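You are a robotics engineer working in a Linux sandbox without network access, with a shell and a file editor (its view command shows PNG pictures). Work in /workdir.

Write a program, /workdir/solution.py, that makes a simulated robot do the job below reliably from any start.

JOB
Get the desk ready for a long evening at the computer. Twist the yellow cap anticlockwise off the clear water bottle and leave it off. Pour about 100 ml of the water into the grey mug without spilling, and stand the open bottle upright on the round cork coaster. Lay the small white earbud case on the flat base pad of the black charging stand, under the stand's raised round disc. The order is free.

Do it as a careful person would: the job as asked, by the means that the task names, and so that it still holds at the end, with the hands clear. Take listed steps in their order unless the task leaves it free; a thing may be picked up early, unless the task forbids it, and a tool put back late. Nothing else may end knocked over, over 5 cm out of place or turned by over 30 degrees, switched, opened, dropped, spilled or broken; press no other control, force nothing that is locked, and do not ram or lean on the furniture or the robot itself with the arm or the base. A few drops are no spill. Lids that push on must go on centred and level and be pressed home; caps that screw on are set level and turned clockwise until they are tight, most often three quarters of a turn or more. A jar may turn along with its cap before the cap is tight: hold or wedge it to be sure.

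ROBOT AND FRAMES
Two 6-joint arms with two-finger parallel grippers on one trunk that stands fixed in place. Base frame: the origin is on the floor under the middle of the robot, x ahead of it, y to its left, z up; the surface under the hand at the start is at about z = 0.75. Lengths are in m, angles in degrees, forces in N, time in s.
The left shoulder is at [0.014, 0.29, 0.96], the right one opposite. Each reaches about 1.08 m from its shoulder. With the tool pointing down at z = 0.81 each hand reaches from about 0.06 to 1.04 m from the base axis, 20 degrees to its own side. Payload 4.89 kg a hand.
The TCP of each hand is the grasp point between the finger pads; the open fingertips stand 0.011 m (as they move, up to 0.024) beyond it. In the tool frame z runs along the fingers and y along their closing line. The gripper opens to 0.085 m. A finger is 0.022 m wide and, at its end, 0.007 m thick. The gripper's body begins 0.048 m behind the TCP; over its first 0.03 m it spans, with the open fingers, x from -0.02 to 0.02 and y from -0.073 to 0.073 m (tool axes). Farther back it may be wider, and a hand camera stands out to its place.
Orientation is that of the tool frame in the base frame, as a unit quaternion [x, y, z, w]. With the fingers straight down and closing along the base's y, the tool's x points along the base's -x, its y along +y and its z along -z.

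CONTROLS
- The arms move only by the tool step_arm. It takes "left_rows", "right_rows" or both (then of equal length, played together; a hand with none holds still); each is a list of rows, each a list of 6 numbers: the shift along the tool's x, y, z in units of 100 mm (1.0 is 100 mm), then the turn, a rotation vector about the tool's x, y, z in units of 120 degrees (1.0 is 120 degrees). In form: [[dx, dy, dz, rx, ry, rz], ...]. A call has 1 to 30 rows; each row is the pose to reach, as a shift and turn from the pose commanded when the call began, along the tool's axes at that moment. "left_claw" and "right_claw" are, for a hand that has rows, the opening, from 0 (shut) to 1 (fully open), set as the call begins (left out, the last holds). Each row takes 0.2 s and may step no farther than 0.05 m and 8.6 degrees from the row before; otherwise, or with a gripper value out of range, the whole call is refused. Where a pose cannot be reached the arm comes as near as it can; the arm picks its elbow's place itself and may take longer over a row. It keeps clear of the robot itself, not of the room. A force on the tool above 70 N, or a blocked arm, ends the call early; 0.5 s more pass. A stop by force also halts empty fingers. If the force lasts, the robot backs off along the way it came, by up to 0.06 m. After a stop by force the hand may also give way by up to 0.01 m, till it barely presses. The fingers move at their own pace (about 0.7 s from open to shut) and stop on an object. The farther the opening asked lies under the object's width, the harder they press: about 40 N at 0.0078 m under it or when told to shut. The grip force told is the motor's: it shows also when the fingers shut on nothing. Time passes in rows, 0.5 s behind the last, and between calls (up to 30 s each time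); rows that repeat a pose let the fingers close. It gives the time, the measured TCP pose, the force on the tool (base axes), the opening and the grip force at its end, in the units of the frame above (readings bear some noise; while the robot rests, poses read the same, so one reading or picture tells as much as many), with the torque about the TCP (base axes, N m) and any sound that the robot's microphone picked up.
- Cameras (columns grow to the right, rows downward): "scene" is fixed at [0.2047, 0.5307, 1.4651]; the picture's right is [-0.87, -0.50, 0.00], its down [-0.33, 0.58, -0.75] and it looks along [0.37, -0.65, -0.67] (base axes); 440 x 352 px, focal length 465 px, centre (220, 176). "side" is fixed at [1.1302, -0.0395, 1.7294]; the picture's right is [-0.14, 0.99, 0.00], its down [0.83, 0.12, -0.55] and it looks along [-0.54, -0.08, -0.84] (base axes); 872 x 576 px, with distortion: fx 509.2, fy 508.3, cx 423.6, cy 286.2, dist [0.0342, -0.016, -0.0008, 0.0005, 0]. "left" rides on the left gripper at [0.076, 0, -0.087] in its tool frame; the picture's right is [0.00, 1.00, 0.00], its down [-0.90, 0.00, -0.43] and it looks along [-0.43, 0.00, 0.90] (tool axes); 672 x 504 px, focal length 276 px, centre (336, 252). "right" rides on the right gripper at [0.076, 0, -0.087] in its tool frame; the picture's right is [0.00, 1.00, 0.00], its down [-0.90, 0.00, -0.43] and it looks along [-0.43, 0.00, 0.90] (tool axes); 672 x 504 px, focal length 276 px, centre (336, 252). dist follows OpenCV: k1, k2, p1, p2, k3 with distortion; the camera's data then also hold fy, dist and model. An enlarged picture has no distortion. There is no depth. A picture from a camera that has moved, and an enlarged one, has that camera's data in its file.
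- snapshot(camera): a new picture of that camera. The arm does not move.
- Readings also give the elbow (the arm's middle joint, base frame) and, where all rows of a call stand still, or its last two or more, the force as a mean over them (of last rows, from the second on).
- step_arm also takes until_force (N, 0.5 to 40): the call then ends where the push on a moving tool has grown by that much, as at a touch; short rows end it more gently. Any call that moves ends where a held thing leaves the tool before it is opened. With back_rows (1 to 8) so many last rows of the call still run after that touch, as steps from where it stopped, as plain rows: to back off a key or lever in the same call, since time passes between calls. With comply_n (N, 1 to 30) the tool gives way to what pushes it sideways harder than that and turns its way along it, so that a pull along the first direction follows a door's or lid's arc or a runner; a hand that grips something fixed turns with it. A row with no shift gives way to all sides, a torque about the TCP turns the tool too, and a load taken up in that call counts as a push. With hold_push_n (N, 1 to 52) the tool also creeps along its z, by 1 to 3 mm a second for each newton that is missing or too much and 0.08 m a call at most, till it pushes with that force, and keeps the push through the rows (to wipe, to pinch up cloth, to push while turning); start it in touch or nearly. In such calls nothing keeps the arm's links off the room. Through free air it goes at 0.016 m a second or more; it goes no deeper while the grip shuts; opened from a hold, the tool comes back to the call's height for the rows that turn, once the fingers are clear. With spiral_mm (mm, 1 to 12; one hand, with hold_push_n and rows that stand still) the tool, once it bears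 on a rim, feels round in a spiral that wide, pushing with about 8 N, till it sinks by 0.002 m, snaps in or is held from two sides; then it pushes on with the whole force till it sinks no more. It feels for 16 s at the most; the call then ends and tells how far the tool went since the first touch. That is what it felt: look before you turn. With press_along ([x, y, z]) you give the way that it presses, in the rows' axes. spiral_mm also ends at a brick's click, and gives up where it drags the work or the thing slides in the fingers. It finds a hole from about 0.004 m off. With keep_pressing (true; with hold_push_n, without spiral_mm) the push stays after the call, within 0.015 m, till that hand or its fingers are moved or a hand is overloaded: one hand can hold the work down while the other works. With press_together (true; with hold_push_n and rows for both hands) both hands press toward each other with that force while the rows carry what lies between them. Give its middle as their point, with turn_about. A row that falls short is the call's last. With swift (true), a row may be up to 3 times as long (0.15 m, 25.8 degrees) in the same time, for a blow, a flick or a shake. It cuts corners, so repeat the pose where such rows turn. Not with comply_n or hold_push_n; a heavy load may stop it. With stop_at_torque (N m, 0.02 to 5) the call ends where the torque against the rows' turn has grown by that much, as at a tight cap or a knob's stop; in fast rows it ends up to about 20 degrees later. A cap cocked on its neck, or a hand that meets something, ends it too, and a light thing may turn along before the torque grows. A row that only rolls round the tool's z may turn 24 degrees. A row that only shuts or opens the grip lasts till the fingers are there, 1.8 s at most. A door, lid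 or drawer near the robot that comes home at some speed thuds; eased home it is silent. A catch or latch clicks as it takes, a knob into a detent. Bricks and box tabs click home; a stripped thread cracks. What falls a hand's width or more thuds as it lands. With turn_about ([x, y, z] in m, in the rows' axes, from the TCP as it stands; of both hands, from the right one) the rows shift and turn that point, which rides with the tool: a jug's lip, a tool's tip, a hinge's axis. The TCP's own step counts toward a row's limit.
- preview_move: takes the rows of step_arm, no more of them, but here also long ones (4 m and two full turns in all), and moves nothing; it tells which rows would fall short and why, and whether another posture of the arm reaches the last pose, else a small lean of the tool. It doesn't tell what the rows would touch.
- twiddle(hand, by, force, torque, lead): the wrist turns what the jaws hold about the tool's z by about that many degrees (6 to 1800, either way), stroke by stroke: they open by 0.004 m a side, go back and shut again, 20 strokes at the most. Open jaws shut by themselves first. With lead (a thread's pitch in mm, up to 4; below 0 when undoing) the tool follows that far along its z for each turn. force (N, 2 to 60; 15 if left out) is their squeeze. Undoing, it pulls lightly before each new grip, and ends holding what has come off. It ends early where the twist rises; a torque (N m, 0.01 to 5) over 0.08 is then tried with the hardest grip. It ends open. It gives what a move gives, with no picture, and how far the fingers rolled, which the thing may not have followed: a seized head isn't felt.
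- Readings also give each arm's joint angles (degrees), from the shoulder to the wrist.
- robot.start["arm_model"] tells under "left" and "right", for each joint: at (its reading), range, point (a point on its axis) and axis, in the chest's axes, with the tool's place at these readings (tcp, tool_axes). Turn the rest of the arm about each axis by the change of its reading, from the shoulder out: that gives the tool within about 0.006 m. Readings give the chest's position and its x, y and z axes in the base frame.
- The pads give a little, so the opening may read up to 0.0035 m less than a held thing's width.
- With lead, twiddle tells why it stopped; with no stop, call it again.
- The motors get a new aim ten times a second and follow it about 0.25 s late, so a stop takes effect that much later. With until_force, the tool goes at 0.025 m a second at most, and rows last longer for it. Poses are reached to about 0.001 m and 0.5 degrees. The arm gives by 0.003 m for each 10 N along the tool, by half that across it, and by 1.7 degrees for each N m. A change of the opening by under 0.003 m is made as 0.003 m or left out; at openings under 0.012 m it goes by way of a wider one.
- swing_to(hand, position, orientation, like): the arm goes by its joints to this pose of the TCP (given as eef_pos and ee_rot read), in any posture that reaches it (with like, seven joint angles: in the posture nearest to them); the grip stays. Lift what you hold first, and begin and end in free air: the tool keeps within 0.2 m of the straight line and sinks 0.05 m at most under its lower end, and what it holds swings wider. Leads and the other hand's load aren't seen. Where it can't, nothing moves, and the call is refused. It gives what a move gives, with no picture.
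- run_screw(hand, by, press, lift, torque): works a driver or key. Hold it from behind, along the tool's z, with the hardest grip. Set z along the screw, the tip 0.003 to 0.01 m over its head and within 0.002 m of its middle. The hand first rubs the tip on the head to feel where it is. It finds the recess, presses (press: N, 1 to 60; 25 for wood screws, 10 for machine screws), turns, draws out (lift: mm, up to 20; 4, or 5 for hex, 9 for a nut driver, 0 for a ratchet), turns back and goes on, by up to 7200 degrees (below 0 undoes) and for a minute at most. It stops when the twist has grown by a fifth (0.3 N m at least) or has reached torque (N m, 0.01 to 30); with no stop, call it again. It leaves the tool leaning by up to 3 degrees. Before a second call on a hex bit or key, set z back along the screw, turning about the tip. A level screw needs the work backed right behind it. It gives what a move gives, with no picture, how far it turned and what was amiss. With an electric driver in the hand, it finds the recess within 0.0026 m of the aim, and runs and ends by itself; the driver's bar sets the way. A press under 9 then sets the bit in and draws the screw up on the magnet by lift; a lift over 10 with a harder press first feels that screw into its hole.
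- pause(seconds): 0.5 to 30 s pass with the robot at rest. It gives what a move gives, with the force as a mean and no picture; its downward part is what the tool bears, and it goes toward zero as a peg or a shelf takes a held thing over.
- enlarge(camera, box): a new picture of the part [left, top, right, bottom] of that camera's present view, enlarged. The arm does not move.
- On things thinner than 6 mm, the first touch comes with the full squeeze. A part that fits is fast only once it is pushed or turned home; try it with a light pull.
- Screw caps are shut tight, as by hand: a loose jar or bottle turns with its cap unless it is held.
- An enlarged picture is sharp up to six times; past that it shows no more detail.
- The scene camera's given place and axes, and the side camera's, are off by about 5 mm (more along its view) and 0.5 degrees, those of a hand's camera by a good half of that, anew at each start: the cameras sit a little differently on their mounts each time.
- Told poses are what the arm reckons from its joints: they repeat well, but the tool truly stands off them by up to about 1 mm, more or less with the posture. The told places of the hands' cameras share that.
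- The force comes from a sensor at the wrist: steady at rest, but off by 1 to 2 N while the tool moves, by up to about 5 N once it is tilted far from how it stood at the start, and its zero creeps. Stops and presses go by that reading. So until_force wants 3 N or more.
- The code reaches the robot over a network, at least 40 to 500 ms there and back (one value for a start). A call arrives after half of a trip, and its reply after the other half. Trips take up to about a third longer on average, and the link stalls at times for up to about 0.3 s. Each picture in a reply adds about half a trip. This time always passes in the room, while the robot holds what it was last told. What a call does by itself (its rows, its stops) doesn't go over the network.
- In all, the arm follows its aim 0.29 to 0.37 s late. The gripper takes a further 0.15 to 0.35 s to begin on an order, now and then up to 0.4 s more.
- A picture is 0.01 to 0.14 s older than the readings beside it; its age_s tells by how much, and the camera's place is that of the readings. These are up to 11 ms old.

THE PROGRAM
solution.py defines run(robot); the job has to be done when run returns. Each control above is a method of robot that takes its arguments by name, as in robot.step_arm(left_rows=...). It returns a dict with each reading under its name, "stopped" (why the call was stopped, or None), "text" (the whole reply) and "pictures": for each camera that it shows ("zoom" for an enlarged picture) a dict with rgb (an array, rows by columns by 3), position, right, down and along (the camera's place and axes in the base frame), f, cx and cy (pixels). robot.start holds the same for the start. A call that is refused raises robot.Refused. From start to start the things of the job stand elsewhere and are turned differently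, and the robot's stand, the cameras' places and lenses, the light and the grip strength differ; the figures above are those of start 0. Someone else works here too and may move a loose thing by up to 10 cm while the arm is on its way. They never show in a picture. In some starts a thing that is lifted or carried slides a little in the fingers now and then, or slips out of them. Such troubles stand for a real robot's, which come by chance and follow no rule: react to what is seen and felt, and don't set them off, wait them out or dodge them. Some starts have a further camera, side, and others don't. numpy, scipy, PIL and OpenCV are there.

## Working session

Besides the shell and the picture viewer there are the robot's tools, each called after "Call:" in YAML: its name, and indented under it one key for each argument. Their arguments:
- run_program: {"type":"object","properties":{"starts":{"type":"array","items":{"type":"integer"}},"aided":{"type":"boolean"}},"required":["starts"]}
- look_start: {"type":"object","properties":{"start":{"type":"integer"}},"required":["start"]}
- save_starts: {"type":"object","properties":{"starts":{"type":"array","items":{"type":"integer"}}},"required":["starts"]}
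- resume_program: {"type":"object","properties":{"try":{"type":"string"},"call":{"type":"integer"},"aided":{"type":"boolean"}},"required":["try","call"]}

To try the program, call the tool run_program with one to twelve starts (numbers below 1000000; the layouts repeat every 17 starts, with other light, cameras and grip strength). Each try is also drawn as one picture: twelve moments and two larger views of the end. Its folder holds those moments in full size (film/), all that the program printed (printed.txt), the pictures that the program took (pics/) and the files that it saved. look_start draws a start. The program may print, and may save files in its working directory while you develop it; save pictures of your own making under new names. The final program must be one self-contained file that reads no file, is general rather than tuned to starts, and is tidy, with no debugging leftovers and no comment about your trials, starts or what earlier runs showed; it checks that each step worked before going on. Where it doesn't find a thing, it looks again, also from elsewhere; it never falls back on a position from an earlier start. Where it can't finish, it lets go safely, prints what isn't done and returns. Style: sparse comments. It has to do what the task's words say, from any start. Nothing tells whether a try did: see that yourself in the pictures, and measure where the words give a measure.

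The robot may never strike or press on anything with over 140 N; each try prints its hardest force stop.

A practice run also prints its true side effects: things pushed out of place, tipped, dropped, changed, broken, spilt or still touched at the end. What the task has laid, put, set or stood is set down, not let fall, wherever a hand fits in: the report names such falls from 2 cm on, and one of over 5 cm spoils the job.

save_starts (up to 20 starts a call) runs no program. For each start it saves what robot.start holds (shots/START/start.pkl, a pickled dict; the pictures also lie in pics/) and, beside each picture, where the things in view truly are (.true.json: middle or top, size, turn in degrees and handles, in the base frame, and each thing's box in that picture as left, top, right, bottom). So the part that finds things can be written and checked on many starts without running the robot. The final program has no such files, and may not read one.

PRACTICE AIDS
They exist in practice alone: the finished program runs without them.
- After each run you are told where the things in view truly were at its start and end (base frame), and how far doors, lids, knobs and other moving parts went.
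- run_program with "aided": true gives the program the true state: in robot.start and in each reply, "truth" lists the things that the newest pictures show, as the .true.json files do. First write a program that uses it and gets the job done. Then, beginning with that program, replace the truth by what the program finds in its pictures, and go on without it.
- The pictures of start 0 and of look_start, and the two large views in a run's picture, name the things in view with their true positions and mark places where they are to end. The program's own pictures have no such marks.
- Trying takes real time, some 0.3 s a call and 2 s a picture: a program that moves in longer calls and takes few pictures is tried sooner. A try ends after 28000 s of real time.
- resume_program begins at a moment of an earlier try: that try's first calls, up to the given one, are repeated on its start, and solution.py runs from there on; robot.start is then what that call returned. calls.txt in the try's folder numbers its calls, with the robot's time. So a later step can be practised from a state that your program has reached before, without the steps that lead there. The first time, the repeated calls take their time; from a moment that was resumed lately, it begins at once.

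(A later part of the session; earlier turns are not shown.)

```bash
cd /workdir; wc -l dev/*.py; cat dev/build.py dev/dbg.py; cat dev/p0_base.py; cat dev/p1_vision.py
```

```text
    8 dev/build.py
  143 dev/core0.py
    6 dev/dbg.py
   20 dev/e1.py
   33 dev/e2.py
   35 dev/e3.py
   35 dev/e4.py
   28 dev/e5.py
   24 dev/e6.py
   93 dev/p0_base.py
  394 dev/p1_vision.py
  273 dev/p2_motion.py
  608 dev/p3_job.py
 1700 total
import sys,re
parts=sys.argv[2:] or ['p3_job']
final=sys.argv[1]=='final'
names=['p0_base']+([] if final else ['dbg'])+['p1_vision','p2_motion']+parts
s=''.join(open(f'/workdir/dev/{n}.py').read() for n in names)
if final: s=''.join(l for l in s.splitlines(True) if not l.rstrip().endswith('# dbg'))
open('/workdir/solution.py','w').write(s)
compile(s,'solution.py','exec'); print(len(s.splitlines()),'lines')


np.set_printoptions(precision=4, suppress=True, linewidth=200)
LOG = open('log.txt', 'a')
def log(*a):
    print(*[round(x, 4) if isinstance(x, float) else x for x in a], file=LOG, flush=True)
"""Open the water bottle, pour 100 ml into the mug, stand the bottle on the coaster
and lay the earbud case on the charging stand.

The left hand holds the bottle. The right hand does the rest, and its camera does the looking.
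"""
import math
from contextlib import suppress
from itertools import product

import cv2
import numpy as np
from scipy.optimize import least_squares
from scipy.spatial.distance import cdist
from scipy.spatial.transform import Rotation

DESK = 0.75
UP = np.array([0.0, 0.0, 1.0])

# Sizes of the things; heights count from their feet.
BOTTLE_R, BOTTLE_H, NECK_R, RING_H = 0.032, 0.213, 0.012, 0.2005
CAP_R, CAP_H, CAP_TOP = 0.016, 0.013, 0.216
MUG_R, MUG_H, MUG_FLOOR, MUG_BORE = 0.039, 0.095, 0.006, (0.0335, 0.0355)
COASTER_R, COASTER_H = 0.05, 0.006
CASE_L, CASE_W, CASE_H = 0.058, 0.044, 0.026
PAD_H = 0.017
# The stand's frame: origin in the middle of the pad, x towards the stem.
PUCK, PUCK_R = np.array([0.013, -0.0415, 0.0826]), 0.014
DISC, DISC_R = np.array([0.004, 0.029, 0.1133]), 0.030


class Stuck(Exception):
    pass


# ---------------------------------------------------------------- geometry

def unit(v):
    return np.asarray(v, float) / np.linalg.norm(v)


def heading(deg):
    a = np.radians(deg)
    return np.stack([np.cos(a), np.sin(a), 0 * a], -1)


def bearing(v):
    return math.degrees(math.atan2(v[1], v[0]))


def wrap(deg, period=360):
    return (deg + period / 2) % period - period / 2


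def spin(deg):
    return np.column_stack([heading(deg), heading(deg + 90), UP])


def at(xy, height=0.0):
    return np.array([xy[0], xy[1], DESK + height])


def apart(a, b):
    return math.hypot(a[0] - b[0], a[1] - b[1])


def aim(yaw, dip, roll=0.0):
    """Tool axes with the fingers along yaw, dip degrees below level; at roll 0 the camera is on top."""
    z = heading(yaw) * math.cos(math.radians(dip)) - UP * math.sin(math.radians(dip))
    y = heading(yaw - 90)
    return np.column_stack([np.cross(y, z), y, z]) @ spin(roll)


def down(yaw):
    return aim(yaw, 90, 180)


def rounded(length, width, corner, n):
    """Points and outward normals round a rectangle with round corners."""
    a = np.linspace(0, 90, 8)
    signs = ((1, 1), (-1, 1), (-1, -1), (1, -1))
    line = np.vstack([heading(a + 90 * k) * corner + [sx * (length / 2 - corner), sy * (width / 2 - corner), 0]
                      for k, (sx, sy) in enumerate(signs)])
    normal = np.vstack([heading(a + 90 * k) for k in range(4)])
    line, normal = np.vstack([line, line[:1]]), np.vstack([normal, normal[:1]])
    s = np.r_[0, np.cumsum(np.linalg.norm(np.diff(line, axis=0), axis=1) + 1e-9)]
    t = np.linspace(0, s[-1], n, endpoint=False)
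    return tuple(np.column_stack([np.interp(t, s, c) for c in part.T]) for part in (line, normal))


def circle(radius, n):
    normal = heading(np.arange(n) * 360 / n)
    return normal * radius, normal


# ---------------------------------------------------------------- pictures

EYE = np.array([0.076, 0.0, -0.087])
EYE_AXES = np.array([[0, 1, 0], [-0.9017, 0, -0.4323], [-0.4323, 0, 0.9017]]).T
FRAME, FOCAL = (672, 504), 275.8
# The hand's own fingers and body in its camera's picture.
OWN_HAND = np.array([[0, 385], [140, 350], [195, 288], [255, 288], [245, 370], [245, 430], [427, 430],
                     [427, 370], [417, 288], [477, 288], [532, 350], [672, 385], [672, 504], [0, 504]])


class View:
    def __init__(self, picture, mount=np.zeros(6), tint=np.ones(3)):
        axes = np.column_stack([picture[k] for k in ('right', 'down', 'along')])
        self.eye = picture['position'] + axes @ mount[:3]
        self.axes = axes @ Rotation.from_rotvec(mount[3:]).as_matrix()
        self.f = picture['f']
        self.centre = np.array([picture['cx'], picture['cy']]) - 0.5
        self.rgb = picture['rgb'].astype(np.float32) / tint.astype(np.float32)
        self.seen = np.ones(self.rgb.shape[:2], np.float32)
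        hand = (OWN_HAND - np.array(FRAME) / 2) * self.f / FOCAL + self.centre
        cv2.fillPoly(self.seen, [hand.astype(np.int32)], 0)
        self.channels = {}

    def pixel(self, points):
        c = (np.asarray(points) - self.eye) @ self.axes
        return c[..., :2] / np.maximum(c[..., 2:], 1e-3) * self.f + self.centre

    def ray(self, pixels):
        u = (np.asarray(pixels) - self.centre) / self.f
        return np.concatenate([u, np.ones_like(u[..., :1])], -1) @ self.axes.T

    def channel(self, name):
        if name not in self.channels:
            r, g, b = cv2.split(cv2.GaussianBlur(self.rgb, (0, 0), 0.7) + 8)
            top, low = np.maximum(np.maximum(r, g), b), np.minimum(np.minimum(r, g), b)
            hue = (g - b) / np.maximum(r - b, 4)
            self.channels[name] = {
                'light': lambda: np.log((r + g + b) / 3),
                'white': lambda: np.clip(2 * low - top, 0, 255) / 128,
                'yellow': lambda: np.clip((np.minimum(r, g) - b) / top * 3 - 0.4, 0, 1) * np.clip(hue * 8 - 4.9, 0, 1),
                'cork': lambda: np.clip((r - b) / 70, 0, 1),
                'blue': lambda: np.log(b / r),
            }[name]().astype(np.float32)
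        return self.channels[name]

    def read(self, image, pixels):
        """Values of an image at rows by columns of pixels; NaN where they are not seen."""
        image = self.channel(image) if isinstance(image, str) else image
        u = pixels.astype(np.float32)
        values = cv2.remap(image, u, None, cv2.INTER_LINEAR)
        values[cv2.remap(self.seen, u, None, cv2.INTER_LINEAR) < 0.99] = np.nan
        return values

    def sample(self, image, points):
        return self.read(image, self.pixel(points))


def grid(x0, x1, y0, y1, step, height=0.0):
    x, y = np.meshgrid(np.arange(x0, x1, step), np.arange(y0, y1, step), indexing='ij')
    return np.stack([x, y, np.full_like(x, DESK + height)], -1)


def desk_tint(pictures):
    """Colour cast of the camera, taking the dark desk top as grey."""
    points = grid(0.5, 0.9, -0.4, 0.3, 0.005)
    views = [View(p) for p in pictures]
    colours = np.vstack([v.sample(v.rgb, points).reshape(-1, 3) for v in views])
    colours = colours[np.isfinite(colours[:, 0]) & (colours.min(1) > 20)]
    return np.median(colours / colours.mean(1, keepdims=True), axis=0)


def calibrate(pictures):
    """How the hand's camera sits on its mount, from features seen in several pictures."""
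    sift = cv2.SIFT_create(contrastThreshold=0.012)
    found = []
    for p in pictures:
        grey = (np.sqrt(cv2.cvtColor(p['rgb'], cv2.COLOR_RGB2GRAY) / 255) * 255).astype(np.uint8)
        points, codes = sift.detectAndCompute(grey, View(p).seen.astype(np.uint8))
        found.append((np.array([k.pt for k in points]) - 0.25, codes))
    pairs = []
    for i in range(len(pictures)):
        for j in range(i):
            if min(len(found[i][0]), len(found[j][0])) < 2:
                continue
            matches = cv2.BFMatcher().knnMatch(found[i][1], found[j][1], k=2)
            good = [(m.queryIdx, m.trainIdx) for m, n in matches if m.distance < 0.8 * n.distance]
            if good:
                a, b = np.array(good).T
                pairs.append((i, j, found[i][0][a], found[j][0][b]))
    bare = [dict(p, rgb=p['rgb'][:1, :1]) for p in pictures]

    def meet(mount):
        views = [View(p, mount) for p in bare]
        gaps, heights = [], []
        for i, j, a, b in pairs:
            ra, rb, base = views[i].ray(a), views[j].ray(b), views[j].eye - views[i].eye
            n = np.cross(ra, rb)
            nn = (n * n).sum(1) + 1e-12
            gaps.append(n @ base / np.sqrt(nn))
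            heights.append(views[i].eye[2] + ra[:, 2] * (np.cross(base, rb) * n).sum(1) / nn - DESK)
        return np.concatenate(gaps), np.concatenate(heights)

    mount = np.zeros(6)
    if not pairs:
        return mount
    spread = np.array([0.003, 0.003, 0.006] + [math.radians(0.3)] * 3)
    for gate, level in ((0.012, None), (0.003, None), (0.002, 0.006), (0.002, 0.003)):
        gaps, heights = meet(mount)
        use = (np.abs(gaps) < gate) & (heights > -0.03) & (heights < 0.25)
        if use.sum() < 40:
            return np.zeros(6)
        flat = np.zeros_like(use)
        if level:
            tries = np.arange(-0.022, 0.022, 0.0005)
            top = max(tries, key=lambda h: (use & (np.abs(heights - h) < 0.0015)).sum())
            flat = use & (np.abs(heights - top) < level)

        def misfit(x):
            gaps, heights = meet(x * spread)
            # The camera's height shows only against the desk top; till then it is held.
            return np.r_[gaps[use] / 0.0008, heights[flat] / 0.002, x, 0 if level else 1000 * EYE_AXES[2] @ x[:3]]

        mount = least_squares(misfit, mount / spread, loss='soft_l1', diff_step=1e-3, x_scale=1.0).x * spread
    return mount


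def search(view, channel, outline, height, inside, outside, area, yaws, step, hidden):
    """Places (score, x, y, yaw) where the channel falls across the outline, at all but a few hidden points."""
    points = grid(*area, step, height)
    flat = view.sample(channel, points)
    rows, cols = flat.shape
    pad = int((np.abs(outline[0]).max() * 1.5 + outside) / step) + 2
    flat = np.pad(flat, pad, constant_values=np.nan)

    def moved(offset):
        i, j = pad + np.round(offset[:2] / step).astype(int)
        return flat[i:i + rows, j:j + cols]

    scores = []
    for yaw in yaws:
        edge, normal = (part @ spin(yaw).T for part in outline)
        steps = np.nan_to_num([moved(p - inside * n) - moved(p + outside * n) for p, n in zip(edge, normal)])
        scores.append(np.sort(steps, axis=0)[hidden:hidden + 6].mean(0))
    best, turn = np.max(scores, axis=0), np.argmax(scores, axis=0)
    places = []
    for _ in range(3):
        i, j = np.unravel_index(best.argmax(), best.shape)
        places.append((best[i, j], *points[i, j, :2], yaws[turn[i, j]]))
        best[np.linalg.norm(points - points[i, j], axis=-1) < 0.03] = -1
    return places


def fit_edges(view, parts, place, reach=0.005, turns=False):
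    """Refines a place (x, y, yaw). Each part is (channel, points, outward directions, tangents).

    Returns the place and the share of the points that lie on an edge falling outwards."""
    points, outward, tangent = (np.vstack([part[k] for part in parts]) for k in (1, 2, 3))
    owner = np.concatenate([[k] * len(part[1]) for k, part in enumerate(parts)])
    scale = view.f / np.linalg.norm(at(place, points[:, 2].mean()) - view.eye)
    x = np.r_[place, 0.0]
    free = np.array([1, 1, turns, 1], bool)

    def pixels(x, shift=0):
        return view.pixel((points + outward * x[3] + shift) @ spin(x[2]).T + at(x))

    for width in (reach, reach / 2, reach / 3):
        here = pixels(x)
        normal = (pixels(x, tangent * 1e-4) - here)[:, ::-1] * [1, -1]
        normal /= np.linalg.norm(normal, axis=1, keepdims=True) + 1e-12
        normal *= np.sign(((pixels(x, outward * 1e-4) - here) * normal).sum(1, keepdims=True))
        offsets = np.linspace(-1, 1, 41) * max(width * scale, 2.5)
        lines = here[:, None] + offsets[None, :, None] * normal[:, None]
        values = np.zeros(lines.shape[:2], np.float32)
        for k, part in enumerate(parts):
            values[owner == k] = view.read(part[0], lines[owner == k])
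        fall = np.nan_to_num(values[:, :-4] - values[:, 4:])
        target = lines[np.arange(len(lines)), fall.argmax(1) + 2]
        strong = fall.max(1) > 0.012
        if strong.sum() < 8:
            return np.asarray(place, float), 0.0

        def misfit(change):
            y = x.copy()
            y[free] += change
            return np.r_[(((pixels(y) - target) * normal).sum(1) / scale)[strong], y[3]] * 1000

        fit = least_squares(misfit, np.zeros(free.sum()), loss='cauchy', f_scale=0.6,
                            x_scale=np.array([0.001, 0.001, 1, 0.001])[free])
        x[free] += fit.x
    close = (np.abs(fit.fun[:-1]) < max(1.0, 700 / scale)).sum() / len(points)
    return x[:3], close if abs(x[3]) < 0.003 else 0.0


def level_part(channel, outline, height):
    return channel, outline[0] + height * UP, outline[1], np.cross(UP, outline[1])


# channel, outline, height, inner and outer margin, least contrast
LOOKS = {
    'bottle': ('yellow', lambda n: circle(CAP_R, n), CAP_TOP - 0.004, 0.006, 0.014, 0.3),
    'cap': ('yellow', lambda n: circle(CAP_R, n), CAP_H - 0.003, 0.006, 0.008, 0.3),
    'neck': ('yellow', lambda n: circle(CAP_R, n), RING_H, 0.001, 0.006, 0.1),
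    'mug': ('light', lambda n: circle(MUG_R - 0.0005, n), MUG_H - 0.001, 0.002, 0.005, 0.15),
    'coaster': ('cork', lambda n: circle(COASTER_R, n), COASTER_H - 0.001, 0.006, 0.006, 0.3),
    'case': ('white', lambda n: rounded(CASE_L - 0.001, CASE_W - 0.001, 0.012, n), CASE_H - 0.003, 0.005, 0.009, 0.4),
    'puck': ('white', lambda n: circle(PUCK_R, n), PAD_H + PUCK[2], 0.009, 0.012, 0.4),
}
WORK_AREA = (0.34, 1.14, -0.7, 0.6)


def spot(view, name, near=None, radius=0.15):
    """Candidates (score, x, y, yaw) for a thing in one view, the best first."""
    channel, outline, height, inside, outside, least = LOOKS[name]
    area = WORK_AREA if near is None else (near[0] - radius, near[0] + radius, near[1] - radius, near[1] + radius)
    yaws = range(-90, 90, 15) if name == 'case' else (0,)
    places = search(view, channel, outline(16), height, inside, outside, area, yaws,
                    0.002 if near is None else 0.0015, 6 if name == 'coaster' else 2)
    return [p for p in places if p[0] > least]


def candidates(views, name):
    """Places (x, y, yaw, score) where views agree on a thing, the likeliest first."""
    found = np.array([p for view in views for p in spot(view, name)]).reshape(-1, 4)
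    places = []
    while len(found):
        close = cdist(found[:, 1:3], found[:, 1:3]) < 0.015
        chosen = close[(close @ found[:, 0]).argmax()]
        group, found = found[chosen], found[~chosen]
        places.append(np.r_[np.median(group[:, 1:3], axis=0), group[group[:, 0].argmax(), 3], group[:, 0].sum()])
    return places


def measure(view, name, near, radius):
    """The exact place (x, y, yaw) of a thing in a close view, or None."""
    if name == 'stand':
        return measure_stand(view, near)
    channel, outline, height = LOOKS[name][:3]
    for _, *place in spot(view, name, near, radius):
        place, share = fit_edges(view, [level_part(channel, outline(64), height)], place, turns=name == 'case')
        middle = [at(place, height) + circle(0.008, 12)[0]]
        if name == 'mug' and np.nan_to_num(view.sample('cork', middle)).mean() > 0.6:
            continue
        if name == 'case' and not case_lies(view, place):
            continue
        if share > (0.4 if name == 'coaster' else 0.55):
            return place
    return None


def case_lies(view, place):
    """Whether the case's top shows as one even white patch at this place."""
    edge, normal = (part @ spin(place[2]).T for part in rounded(CASE_L, CASE_W, 0.012, 32))
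    top = [(edge - 0.007 * normal) * k for k in (1, 0.7, 0.4)]
    white = np.nan_to_num(view.sample('white', at(place, CASE_H - 0.001) + top))
    desk = np.nanmedian(np.r_[view.sample('white', [at(place) + edge + 0.025 * normal])[0], 0.4])
    return np.percentile(white, 3) > max(0.7 * np.median(white), desk + 0.15)


def case_at_stand(view, stand):
    """The middle of a pale body of the case's size on or next to the stand's base, or None."""
    points = grid(stand[0] - 0.13, stand[0] + 0.06, stand[1] - 0.09, stand[1] + 0.09, 0.001, PAD_H + CASE_H / 2)
    light = view.sample('light', points)
    pale = np.nan_to_num(light) > np.nanpercentile(light, [50, 98]).mean()
    pale = cv2.morphologyEx(pale.astype(np.uint8), cv2.MORPH_OPEN, np.ones((13, 13), np.uint8))
    count, labels = cv2.connectedComponents(pale)
    for k in range(1, count):
        body = labels == k
        if 0.9 < body.sum() * 1e-6 / (CASE_L * CASE_W) < 2 and np.median(light[body]) > np.nanmedian(light) + 0.5:
            return points[body].mean(0)
    return None


def cap_is_on(view, bottle):
    top = at(bottle, CAP_TOP - 0.002) + [circle(r, 12)[0] for r in (0.002, 0.004, 0.006)]
    log('cap top', np.nanmedian(view.sample('yellow', top)))  # dbg
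    return np.nanmedian(view.sample('yellow', top)) > 0.5


def stand_parts():
    edge, normal = rounded(0.093, 0.111, 0.02, 140)
    front = normal[:, 0] < -0.45
    edge, normal = edge[front] + [0.0135, 0, 0], normal[front]
    facing = aim(180, -30)
    ring, out = (part @ facing.T for part in circle(PUCK_R, 28))
    stem = np.linspace([0.04, 0, PAD_H + 0.004], [0.04, 0, PAD_H + 0.05], 10)
    side = np.tile([0.0, 1, 0], (10, 1))
    return [level_part('light', (edge, normal), PAD_H - 0.001),
            ('white', ring + PUCK + PAD_H * UP, out, np.cross(facing[:, 2], out)),
            ('light', np.vstack([stem + 0.0042 * side, stem - 0.0042 * side]), np.vstack([-side, side]),
             np.tile(UP, (20, 1)))]


def measure_stand(view, near):
    """The pad's place (x, y, yaw): its white puck gives a first fix, the base's black front the turn."""
    parts = stand_parts()
    _, edge, normal, _ = parts[0]
    stem = np.linspace([0.04, 0, PAD_H + 0.008], [0.04, 0, PAD_H + 0.05], 12)
    dark = np.vstack([edge - 0.007 * UP, stem])
    light = np.vstack([edge - 0.005 * normal, stem + [0, 0.009, 0]])
    for _, x, y, _ in spot(view, 'puck', near):
        places = [np.r_[(np.array([x, y, 0]) - spin(yaw) @ PUCK)[:2], yaw] for yaw in range(-60, 61, 2)]

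        def contrast(place):
            values = view.sample('light', np.array([light, dark]) @ spin(place[2]).T + at(place))
            return np.clip(np.nan_to_num(values[0] - values[1]), -1, 0.7).mean()

        place = max(places, key=contrast)
        if contrast(place) > 0.25:
            place, share = fit_edges(view, parts, place, turns=True)
            if share > 0.55:
                return place
    return None


def handle_bearing(views, mug):
    """Direction of the mug's handle: a pale bar beside the rim in every view. None if unclear."""
    yaws = np.arange(0, 360, 3)
    reach = np.linspace(0.046, 0.068, 8)
    height = np.interp(reach, [0.046, 0.056, 0.068], [0.078, 0.077, 0.067])
    bar = at(mug) + heading(yaws)[:, None] * reach[:, None] + height[:, None] * UP
    side = heading(yaws + 90)[:, None] * 0.013
    scores = []
    for view in views:
        middle, left, right = (view.sample('light', bar + k * side) for k in (0, 1, -1))
        scores.append(np.clip(np.nan_to_num(middle - np.maximum(left, right)), -0.1, 0.3).mean(1))
    score = np.mean(scores, axis=0)
    best = yaws[score.argmax()]
    rival = score[np.abs(wrap(yaws - best)) > 25].max()
    return float(best) if score.max() > max(rival, 0) + 0.04 else None


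MAP_AREA, MAP_STEP = (0.3, 1.15, -0.75, 0.7), 0.004


def on_map(image, x, y):
    i, j = (np.clip(np.round((v - low) / MAP_STEP).astype(int), 0, size - 1)
            for v, low, size in zip((x, y), MAP_AREA[::2], image.shape))
    return image[i, j]


def bareness(view):
    """1 where a picture shows plain dark desk top, 0 elsewhere."""
    light = view.channel('light')
    smooth = cv2.GaussianBlur(light, (0, 0), 1.0)
    edges = cv2.morphologyEx(smooth, cv2.MORPH_GRADIENT, np.ones((3, 3), np.uint8))
    usual = np.nanmedian(view.sample('light', grid(0.5, 0.9, -0.4, 0.3, 0.01)))
    around = cv2.medianBlur(np.clip(light * 40, 0, 255).astype(np.uint8), 61) / 40
    rgb = cv2.GaussianBlur(view.rgb, (0, 0), 1.2)
    colour = np.ptp(rgb, axis=2) / (rgb.max(2) + 20)
    plain = (edges < 0.2) & (colour < 0.12) & (np.abs(smooth - around) < 0.4) & (np.abs(around - usual - 0.15) < 0.65)
    return large_parts(cv2.morphologyEx(plain.astype(np.uint8), cv2.MORPH_OPEN, np.ones((3, 3), np.uint8)), 4000)


def large_parts(mask, least):
    _, labels, stats, _ = cv2.connectedComponentsWithStats(mask.astype(np.uint8), connectivity=4)
    return ((stats[labels, cv2.CC_STAT_AREA] >= least) & (labels > 0)).astype(np.float32)


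def clutter_map(views):
    """Cells of the desk that most views don't show as bare, and the x of the desk's front edge."""
    cells = grid(*MAP_AREA, MAP_STEP, 0.003)
    bare = np.array([view.sample(bareness(view), cells) for view in views])
    taken = (bare > 0.5).sum(0) <= 0.35 * np.isfinite(bare).sum(0)
    front = int(np.argmax(taken.mean(1) < 0.4))
    taken[:front + 2] = False
    return large_parts(taken, 12) > 0, cells[front, 0, 0]


def water_wall(view, mug):
    """Heights on the mug's far inner wall, and its blueness there."""
    heights = np.arange(-0.004, 0.075, 0.00025)
    radii = np.interp(heights, [MUG_FLOOR, MUG_H], MUG_BORE)
    around = heading(bearing(at(mug) - view.eye) + np.linspace(-40, 40, 41))
    wall = at(mug) + around * radii[:, None, None] + heights[:, None, None] * UP
    sight = view.eye - wall
    mouth = wall + sight * ((MUG_H - heights)[:, None] / sight[..., 2])[..., None] - at(mug, MUG_H)
    blue = np.where(np.linalg.norm(mouth, axis=-1) < MUG_BORE[1] - 0.001, view.sample('blue', wall), np.nan)
    return heights, blue


def water_in(view, mug):
    """Millilitres in the mug, from the line where the bluish water meets the cream wall; None if unclear."""
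    heights, blue = water_wall(view, mug)
    rows = np.isfinite(blue).sum(1) > 10
    heights, blue = heights[rows], np.nanmedian(blue[rows], axis=1)
    if len(blue) < 100:
        return None
    band = np.convolve(blue, np.ones(10) / 10, 'valid')
    fall = band[:-12] - band[12:]
    if fall.max() < 0.02:
        return None
    depth = max(heights[fall.argmax() + 10] - MUG_FLOOR, 0)
    return math.pi * np.interp(depth / 2, [0, MUG_H - MUG_FLOOR], MUG_BORE) ** 2 * depth * 1e6
```

```bash
cd /workdir; cat dev/p2_motion.py
```

```text
# ---------------------------------------------------------------- keeping clear

class Desk:
    """Where things stand. Bodies are tested against them as rows of spheres (x, y, z, radius)."""
    SIZES = {'bottle': (BOTTLE_R + 0.002, CAP_TOP), 'cap': (CAP_R + 0.002, CAP_H), 'mug': (MUG_R + 0.001, MUG_H),
             'coaster': (COASTER_R, COASTER_H), 'case': (0.034, CASE_H)}

    def __init__(self):
        self.places = {}
        self.handle = None
        self.clutter, self.front, self.layers = None, None, []

    def set_clutter(self, clutter):
        """Takes things lying about to be no higher than they are wide, but for the lamp's broad foot on the left."""
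        def wide(cells, grown):
            small, large = (cv2.getStructuringElement(cv2.MORPH_ELLIPSE, (n, n)) for n in (cells, grown))
            return cv2.dilate(cv2.erode(clutter.astype(np.uint8), small), large) & clutter

        left = grid(*MAP_AREA, MAP_STEP)[..., 1] > 0.2
        layers = ((0.013, wide(1, 1)), (0.026, wide(5, 9)), (0.042, wide(9, 17)), (0.42, wide(31, 11) & left))
        self.clutter = clutter
        self.layers = [(height, cv2.distanceTransform(1 - cells, cv2.DIST_L2, 5) * MAP_STEP - MAP_STEP / 2)
                       for height, cells in layers]

    def claim(self, name):
        """Takes a known thing's footprint out of the clutter."""
        place = self.places[name]
        u, v, _ = np.moveaxis(np.abs((grid(*MAP_AREA, MAP_STEP) - at(place)) @ spin(place[2])), -1, 0)
        if name == 'case':
            own = (u < CASE_L / 2 + 0.009) & (v < CASE_W / 2 + 0.009)
        else:
            own = np.hypot(u, v) < {'bottle': 0.05, 'coaster': 0.065}.get(name, 0.095)
        self.set_clutter(large_parts(self.clutter & ~own, 12) > 0)

    def posts(self, skip):
        posts = [(*p[:2], *self.SIZES[name]) for name, p in self.places.items() if name not in (*skip, 'stand')]
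        if 'stand' in self.places and 'stand' not in skip:
            stand = self.places['stand']
            posts += [(*(at(stand) + spin(stand[2]) @ [0.013, y, 0])[:2], 0.048, 0.165) for y in (-0.03, 0, 0.03)]
        if 'mug' in self.places and 'mug' not in skip:
            mug = at(self.places['mug'])
            if self.handle is None:
                posts.append((*mug[:2], 0.078, 0.084))
            else:
                posts += [(*(mug + r * heading(self.handle))[:2], 0.013, h) for r, h in ((0.05, 0.085), (0.066, 0.08))]
        return posts

    def room(self, spheres, skip=()):
        x, y, height, radius = (spheres - [0, 0, DESK, 0]).reshape(-1, 4).T
        gaps = [np.hypot(np.maximum(x - 0.16, 0), np.maximum(height - 0.05, 0))]
        if 'top' not in skip:
            gaps.append(height)
        if 'stand' in self.places and 'stand' not in skip:
            gaps.append(self.places['stand'][0] - x)
        for px, py, r, h in self.posts(skip):
            gaps.append(np.hypot(np.maximum(np.hypot(x - px, y - py) - r, 0), np.maximum(height - h, 0)))
        if 'clutter' not in skip:
            for h, distance in self.layers:
                gaps.append(np.hypot(on_map(distance, x, y), np.maximum(height - h, 0)))
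        return (np.min(gaps, axis=0) - radius).reshape(spheres.shape[:-1])

    def free_spots(self, near, keep_off=()):
        """Places on the bare desk top, roomy and near ones first."""
        spots = grid(*WORK_AREA, 0.02).reshape(-1, 3)
        room = self.room(np.c_[spots, np.zeros(len(spots))], ('top',))
        room = np.minimum(room, spots[:, 0] - self.front - 0.02)
        for name, distance in keep_off:
            if name in self.places:
                room = np.minimum(room, np.linalg.norm(spots - at(self.places[name]), axis=1) - distance)
        score = np.minimum(room, 0.07) - 0.12 * np.linalg.norm(spots - at(near), axis=1)
        return [spots[k] for k in np.argsort(-score) if room[k] > 0.035]


def gripper_spheres(width):
    tip = np.interp(width, [0.03, 0.058, 0.085], [0.0235, 0.02, 0.014])
    y = width / 2
    span = min(y + 0.04, 0.075)
    finger = [(x, y + 0.0035, tip - z, 0.004) for x in (-0.007, 0.007) for z in (0.004, 0.012, 0.02, 0.03)]
    finger += [(0, y + 0.012, -0.022, 0.014), (0, span - 0.019, -0.042, 0.019), (0, span - 0.021, -0.065, 0.022),
               (0, 0.02, -0.07, 0.022), (0, 0.03, -0.095, 0.03)]
    body = [(0.083, 0, -0.095, 0.018), (0.055, 0, -0.1, 0.018), (-0.04, 0, -0.098, 0.024),
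            (0, 0, -0.12, 0.04), (0, 0, -0.16, 0.04), (0, 0, -0.2, 0.042)]
    return np.vstack([finger, np.array(finger) * [1, -1, 1, 1], body])


def bottle_spheres(grip_height):
    """The bottle in the left tool's frame."""
    sizes = [(h, 0.032) for h in (0.032, 0.055, 0.08, 0.105, 0.125)] + [(0.155, 0.025), (0.18, 0.018), (0.2, 0.017)]
    foot = [(0.008 - grip_height, y, z, 0.008) for y, z, _ in circle(0.025, 8)[0]]
    return np.array([(h - grip_height, 0, 0, r) for h, r in sizes] + foot)


# ---------------------------------------------------------------- arms
# A pose is (x, y, z, yaw, dip, roll), the angles as aim() takes them.

UPPER, FORE, OFFSET, WRIST, HAND = 0.425, 0.392, 0.134, 0.1, 0.242
SHOULDER = np.array([0.06, -0.42, 0.96])
LIMITS = np.array([[-150, 150], [-80, 105], [14, 155], [-60, 265], [-150, 150], [-176, 176]])
OPEN = 0.085
NO_LOAD = np.zeros((0, 4))


def reach(position, axes, flip):
    """Joint angles and link spheres of the right arm at a tool pose; None where it is out of reach."""
    z = axes[:, 2]
    centre = position - HAND * z - SHOULDER
    radius = math.hypot(*centre[:2])
    if radius <= OFFSET:
        return None
    pan = bearing(centre) - math.degrees(math.asin(OFFSET / radius))
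    out, side = heading(pan), heading(pan + 90)
    bend = flip * math.acos(np.clip(z @ side, -1, 1))
    pitch = math.atan2(-flip * z @ out, -flip * z[2])
    link = out * math.cos(pitch) - UP * math.sin(pitch)
    far, high = (centre - WRIST * link) @ out, (centre - WRIST * link)[2]
    cosine = (far ** 2 + high ** 2 - UPPER ** 2 - FORE ** 2) / (2 * UPPER * FORE)
    if abs(cosine) > 1:
        return None
    elbow = math.acos(cosine)
    lift = math.atan2(far, high) - math.atan2(FORE * math.sin(elbow), UPPER + FORE * cosine)
    roll = math.atan2(axes[:, 1] @ link, -axes[:, 0] @ link)
    joints = np.r_[pan, np.degrees([lift, elbow, lift + elbow - pitch, bend, roll])]
    joints[3] = wrap(joints[3] - 104) + 104
    if (joints < LIMITS[:, 0]).any() or (joints > LIMITS[:, 1]).any():
        return None
    knee, wrist = UPPER * (out * math.sin(lift) + UP * math.cos(lift)), out * far + UP * high
    points = np.vstack([np.linspace(0, knee, 5) + 0.138 * side, np.linspace(knee, wrist, 8),
                        wrist + np.outer([0.07, 0.14], side), centre - np.outer([0.125, 0.05, 0], link),
                        centre - 0.02 * z])
    return joints, np.c_[points + SHOULDER, [0.065] * 6 + [0.05] * 7 + [0.045] * 6]


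def line(corners, step=0.025, turn=7.0):
    """Poses along straight lines through the corners, without the first."""
    poses = []
    for a, b in zip(corners, corners[1:]):
        count = math.ceil(max(np.linalg.norm((b - a)[:3]) / step, np.abs((b - a)[3:]).sum() / turn) - 1e-6)
        poses += [a + (b - a) * (k + 1) / count for k in range(count)]
    return poses or [corners[-1]]


def shifted(pose, shift):
    return pose + np.r_[shift, 0, 0, 0]


class Arm:
    def __init__(self, robot, desk, side):
        self.robot, self.desk, self.side = robot, desk, side
        self.mirror = np.array([1, -1 if side == 'left' else 1, 1])
        self.flip, self.load, self.other = 1, NO_LOAD, None
        self.note(robot.start)
        yaw = wrap(bearing(self.axes[:, 1]) - 90)
        self.pose = np.r_[self.position, (yaw - 180, 90, 0) if side == 'left' else (yaw, 90, 180)]

    def note(self, reply):
        self.position = np.array(reply[self.side + '_eef_pos'])
        self.axes = Rotation.from_quat(reply[self.side + '_ee_rot']).as_matrix()
        self.width = reply[self.side + '_width']
        self.force = np.array(reply[self.side + '_contact_force'])
        self.angles = reply[self.side + '_joint angles']
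        return reply

    def tilted(self):
        """The measured angle between the tool's x and the vertical."""
        return math.degrees(math.atan2(math.hypot(*self.axes[:2, 0]), self.axes[2, 0]))

    def radial(self, point):
        return bearing(np.asarray(point)[:2] - (SHOULDER * self.mirror)[:2])

    def solve(self, pose, flip=None):
        return reach(pose[:3] * self.mirror, aim(*pose[3:]) * np.outer(self.mirror, self.mirror), flip or self.flip)

    def bodies(self, poses, width=None, load=None):
        """The arm's spheres at each pose; None if one is out of reach."""
        hand = np.vstack([gripper_spheres(width or self.width), self.load if load is None else load])
        bodies = []
        for pose in poses:
            solved = self.solve(pose)
            if solved is None:
                return None
            bodies.append(np.vstack([np.c_[hand[:, :3] @ aim(*pose[3:]).T + pose[:3], hand[:, 3]],
                                     solved[1] * np.r_[self.mirror, 1]]))
        return np.array(bodies)

    def room(self, poses, skip=(), width=None, load=None, avoid=()):
        """Clearance at each pose from the things, the other arm and the spheres to avoid."""
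        bodies = self.bodies(poses, width, load)
        if bodies is None:
            return np.full(len(poses), -1.0)
        room = self.desk.room(bodies, skip)
        for spheres in (*avoid, None if 'arm' in skip else self.other.bodies([self.other.pose])):
            if spheres is not None:
                room = np.minimum(room, between(bodies, spheres) - 0.01)
        return room.min(1)

    def route(self, goal, skip=(), margin=0.02):
        """The lowest and straightest clear way to the goal, as corners; None if there is none."""
        start = self.pose
        if self.room([goal], skip)[0] <= 0:
            return None
        aside = heading(bearing(goal - start) + 90)
        ways, climb = [(0, [start, goal])], 6 if len(self.load) else 2
        for lift in (0, 0.015, 0.03, 0.05, 0.07, 0.1, 0.14, 0.19, 0.25, 0.32, 0.4):
            a, b = (np.r_[p[:2], max(start[2], goal[2]) + lift, p[3:]] for p in (start, goal))
            for swerve in (0, 0.05, -0.05, 0.1, -0.1, 0.17, -0.17):
                ways.append((climb * lift + abs(swerve), [start, a, shifted((a + b) / 2, swerve * aside), b, goal]))
        for _, corners in sorted(ways, key=lambda way: way[0]):
            poses = np.array([start] + line(corners))
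            room = self.room(poses, skip)
            need = [room[k] + 0.15 * np.linalg.norm((poses - poses[k])[:, :3], axis=1) for k in (0, -1)]
            if room.min() > -0.5 and (room > np.minimum(np.minimum(*need), margin) - 0.001).all():
                return corners
        return None

    def travel(self, goal, skip=(), margin=0.02, step=0.035):
        corners = self.route(goal, skip, margin)
        if corners is None:
            raise Stuck(f'no clear way for the {self.side} hand')
        self.follow(line(corners, step))

    def move(self, goal, step=0.02):
        self.follow(line([self.pose, goal], step))

    def follow(self, poses, **options):
        """Goes through the poses. With until_force, tells whether something was touched."""
        for k in range(0, len(poses), 29):
            part = poses[k:k + 29]
            rows = [np.r_[self.axes.T @ (p[:3] - self.position) * 10,
                          Rotation.from_matrix(self.axes.T @ aim(*p[3:])).as_rotvec(degrees=True) / 120].tolist()
                    for p in part + part[-1:]]
            reply = self.note(self.robot.step_arm(**{self.side + '_rows': rows}, **options))
            misses = [np.linalg.norm(p[:3] - self.position) + 0.05 * np.linalg.norm(aim(*p[3:]) - self.axes)
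                      for p in [self.pose] + part]
            if reply['stopped'] or misses[-1] > 0.01:
                self.pose = np.r_[self.position, ([self.pose] + part)[int(np.argmin(misses))][3:]]
                log('stopped', self.side, reply['stopped'], self.pose, part[-1], self.force, self.width)  # dbg
                if options and 'force' in (reply['stopped'] or ''):
                    return True
                raise Stuck(f"the {self.side} hand stopped: {reply['stopped'] or 'it fell short'}")
            self.pose = part[-1]
        return False

    def feel(self, goal, force=4.0, step=0.002):
        """Moves gently to the goal; true if a touch, felt twice at the same place, ends the move."""
        last = None
        for _ in range(6):
            if not self.follow(line([self.pose, goal], step), until_force=force):
                return False
            if last is not None and np.linalg.norm(self.position - last) < 0.0015:
                break
            last = self.position
        return True

    def grip(self, width):
        self.note(self.robot.step_arm(**{self.side + '_rows': [[0.0] * 6], self.side + '_claw': min(width / OPEN, 1.0)}))
        return self.width

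    def rest(self, seconds):
        self.note(self.robot.pause(seconds=seconds))

    def swing(self, goal, flip):
        joints = self.solve(goal, flip)[0].tolist()
        self.note(self.robot.swing_to(hand=self.side, position=goal[:3].tolist(), like=joints[:2] + [0.0] + joints[2:],
                                      orientation=Rotation.from_matrix(aim(*goal[3:])).as_quat().tolist()))
        self.pose, self.flip = goal, 1 if self.angles[5] > 0 else -1


def between(these, those):
    """For each of these spheres, the gap to the nearest of those."""
    a, b = these.reshape(-1, 4), those.reshape(-1, 4)
    return ((cdist(a[:, :3], b[:, :3]) - b[:, 3]).min(1) - a[:, 3]).reshape(these.shape[:-1])
```

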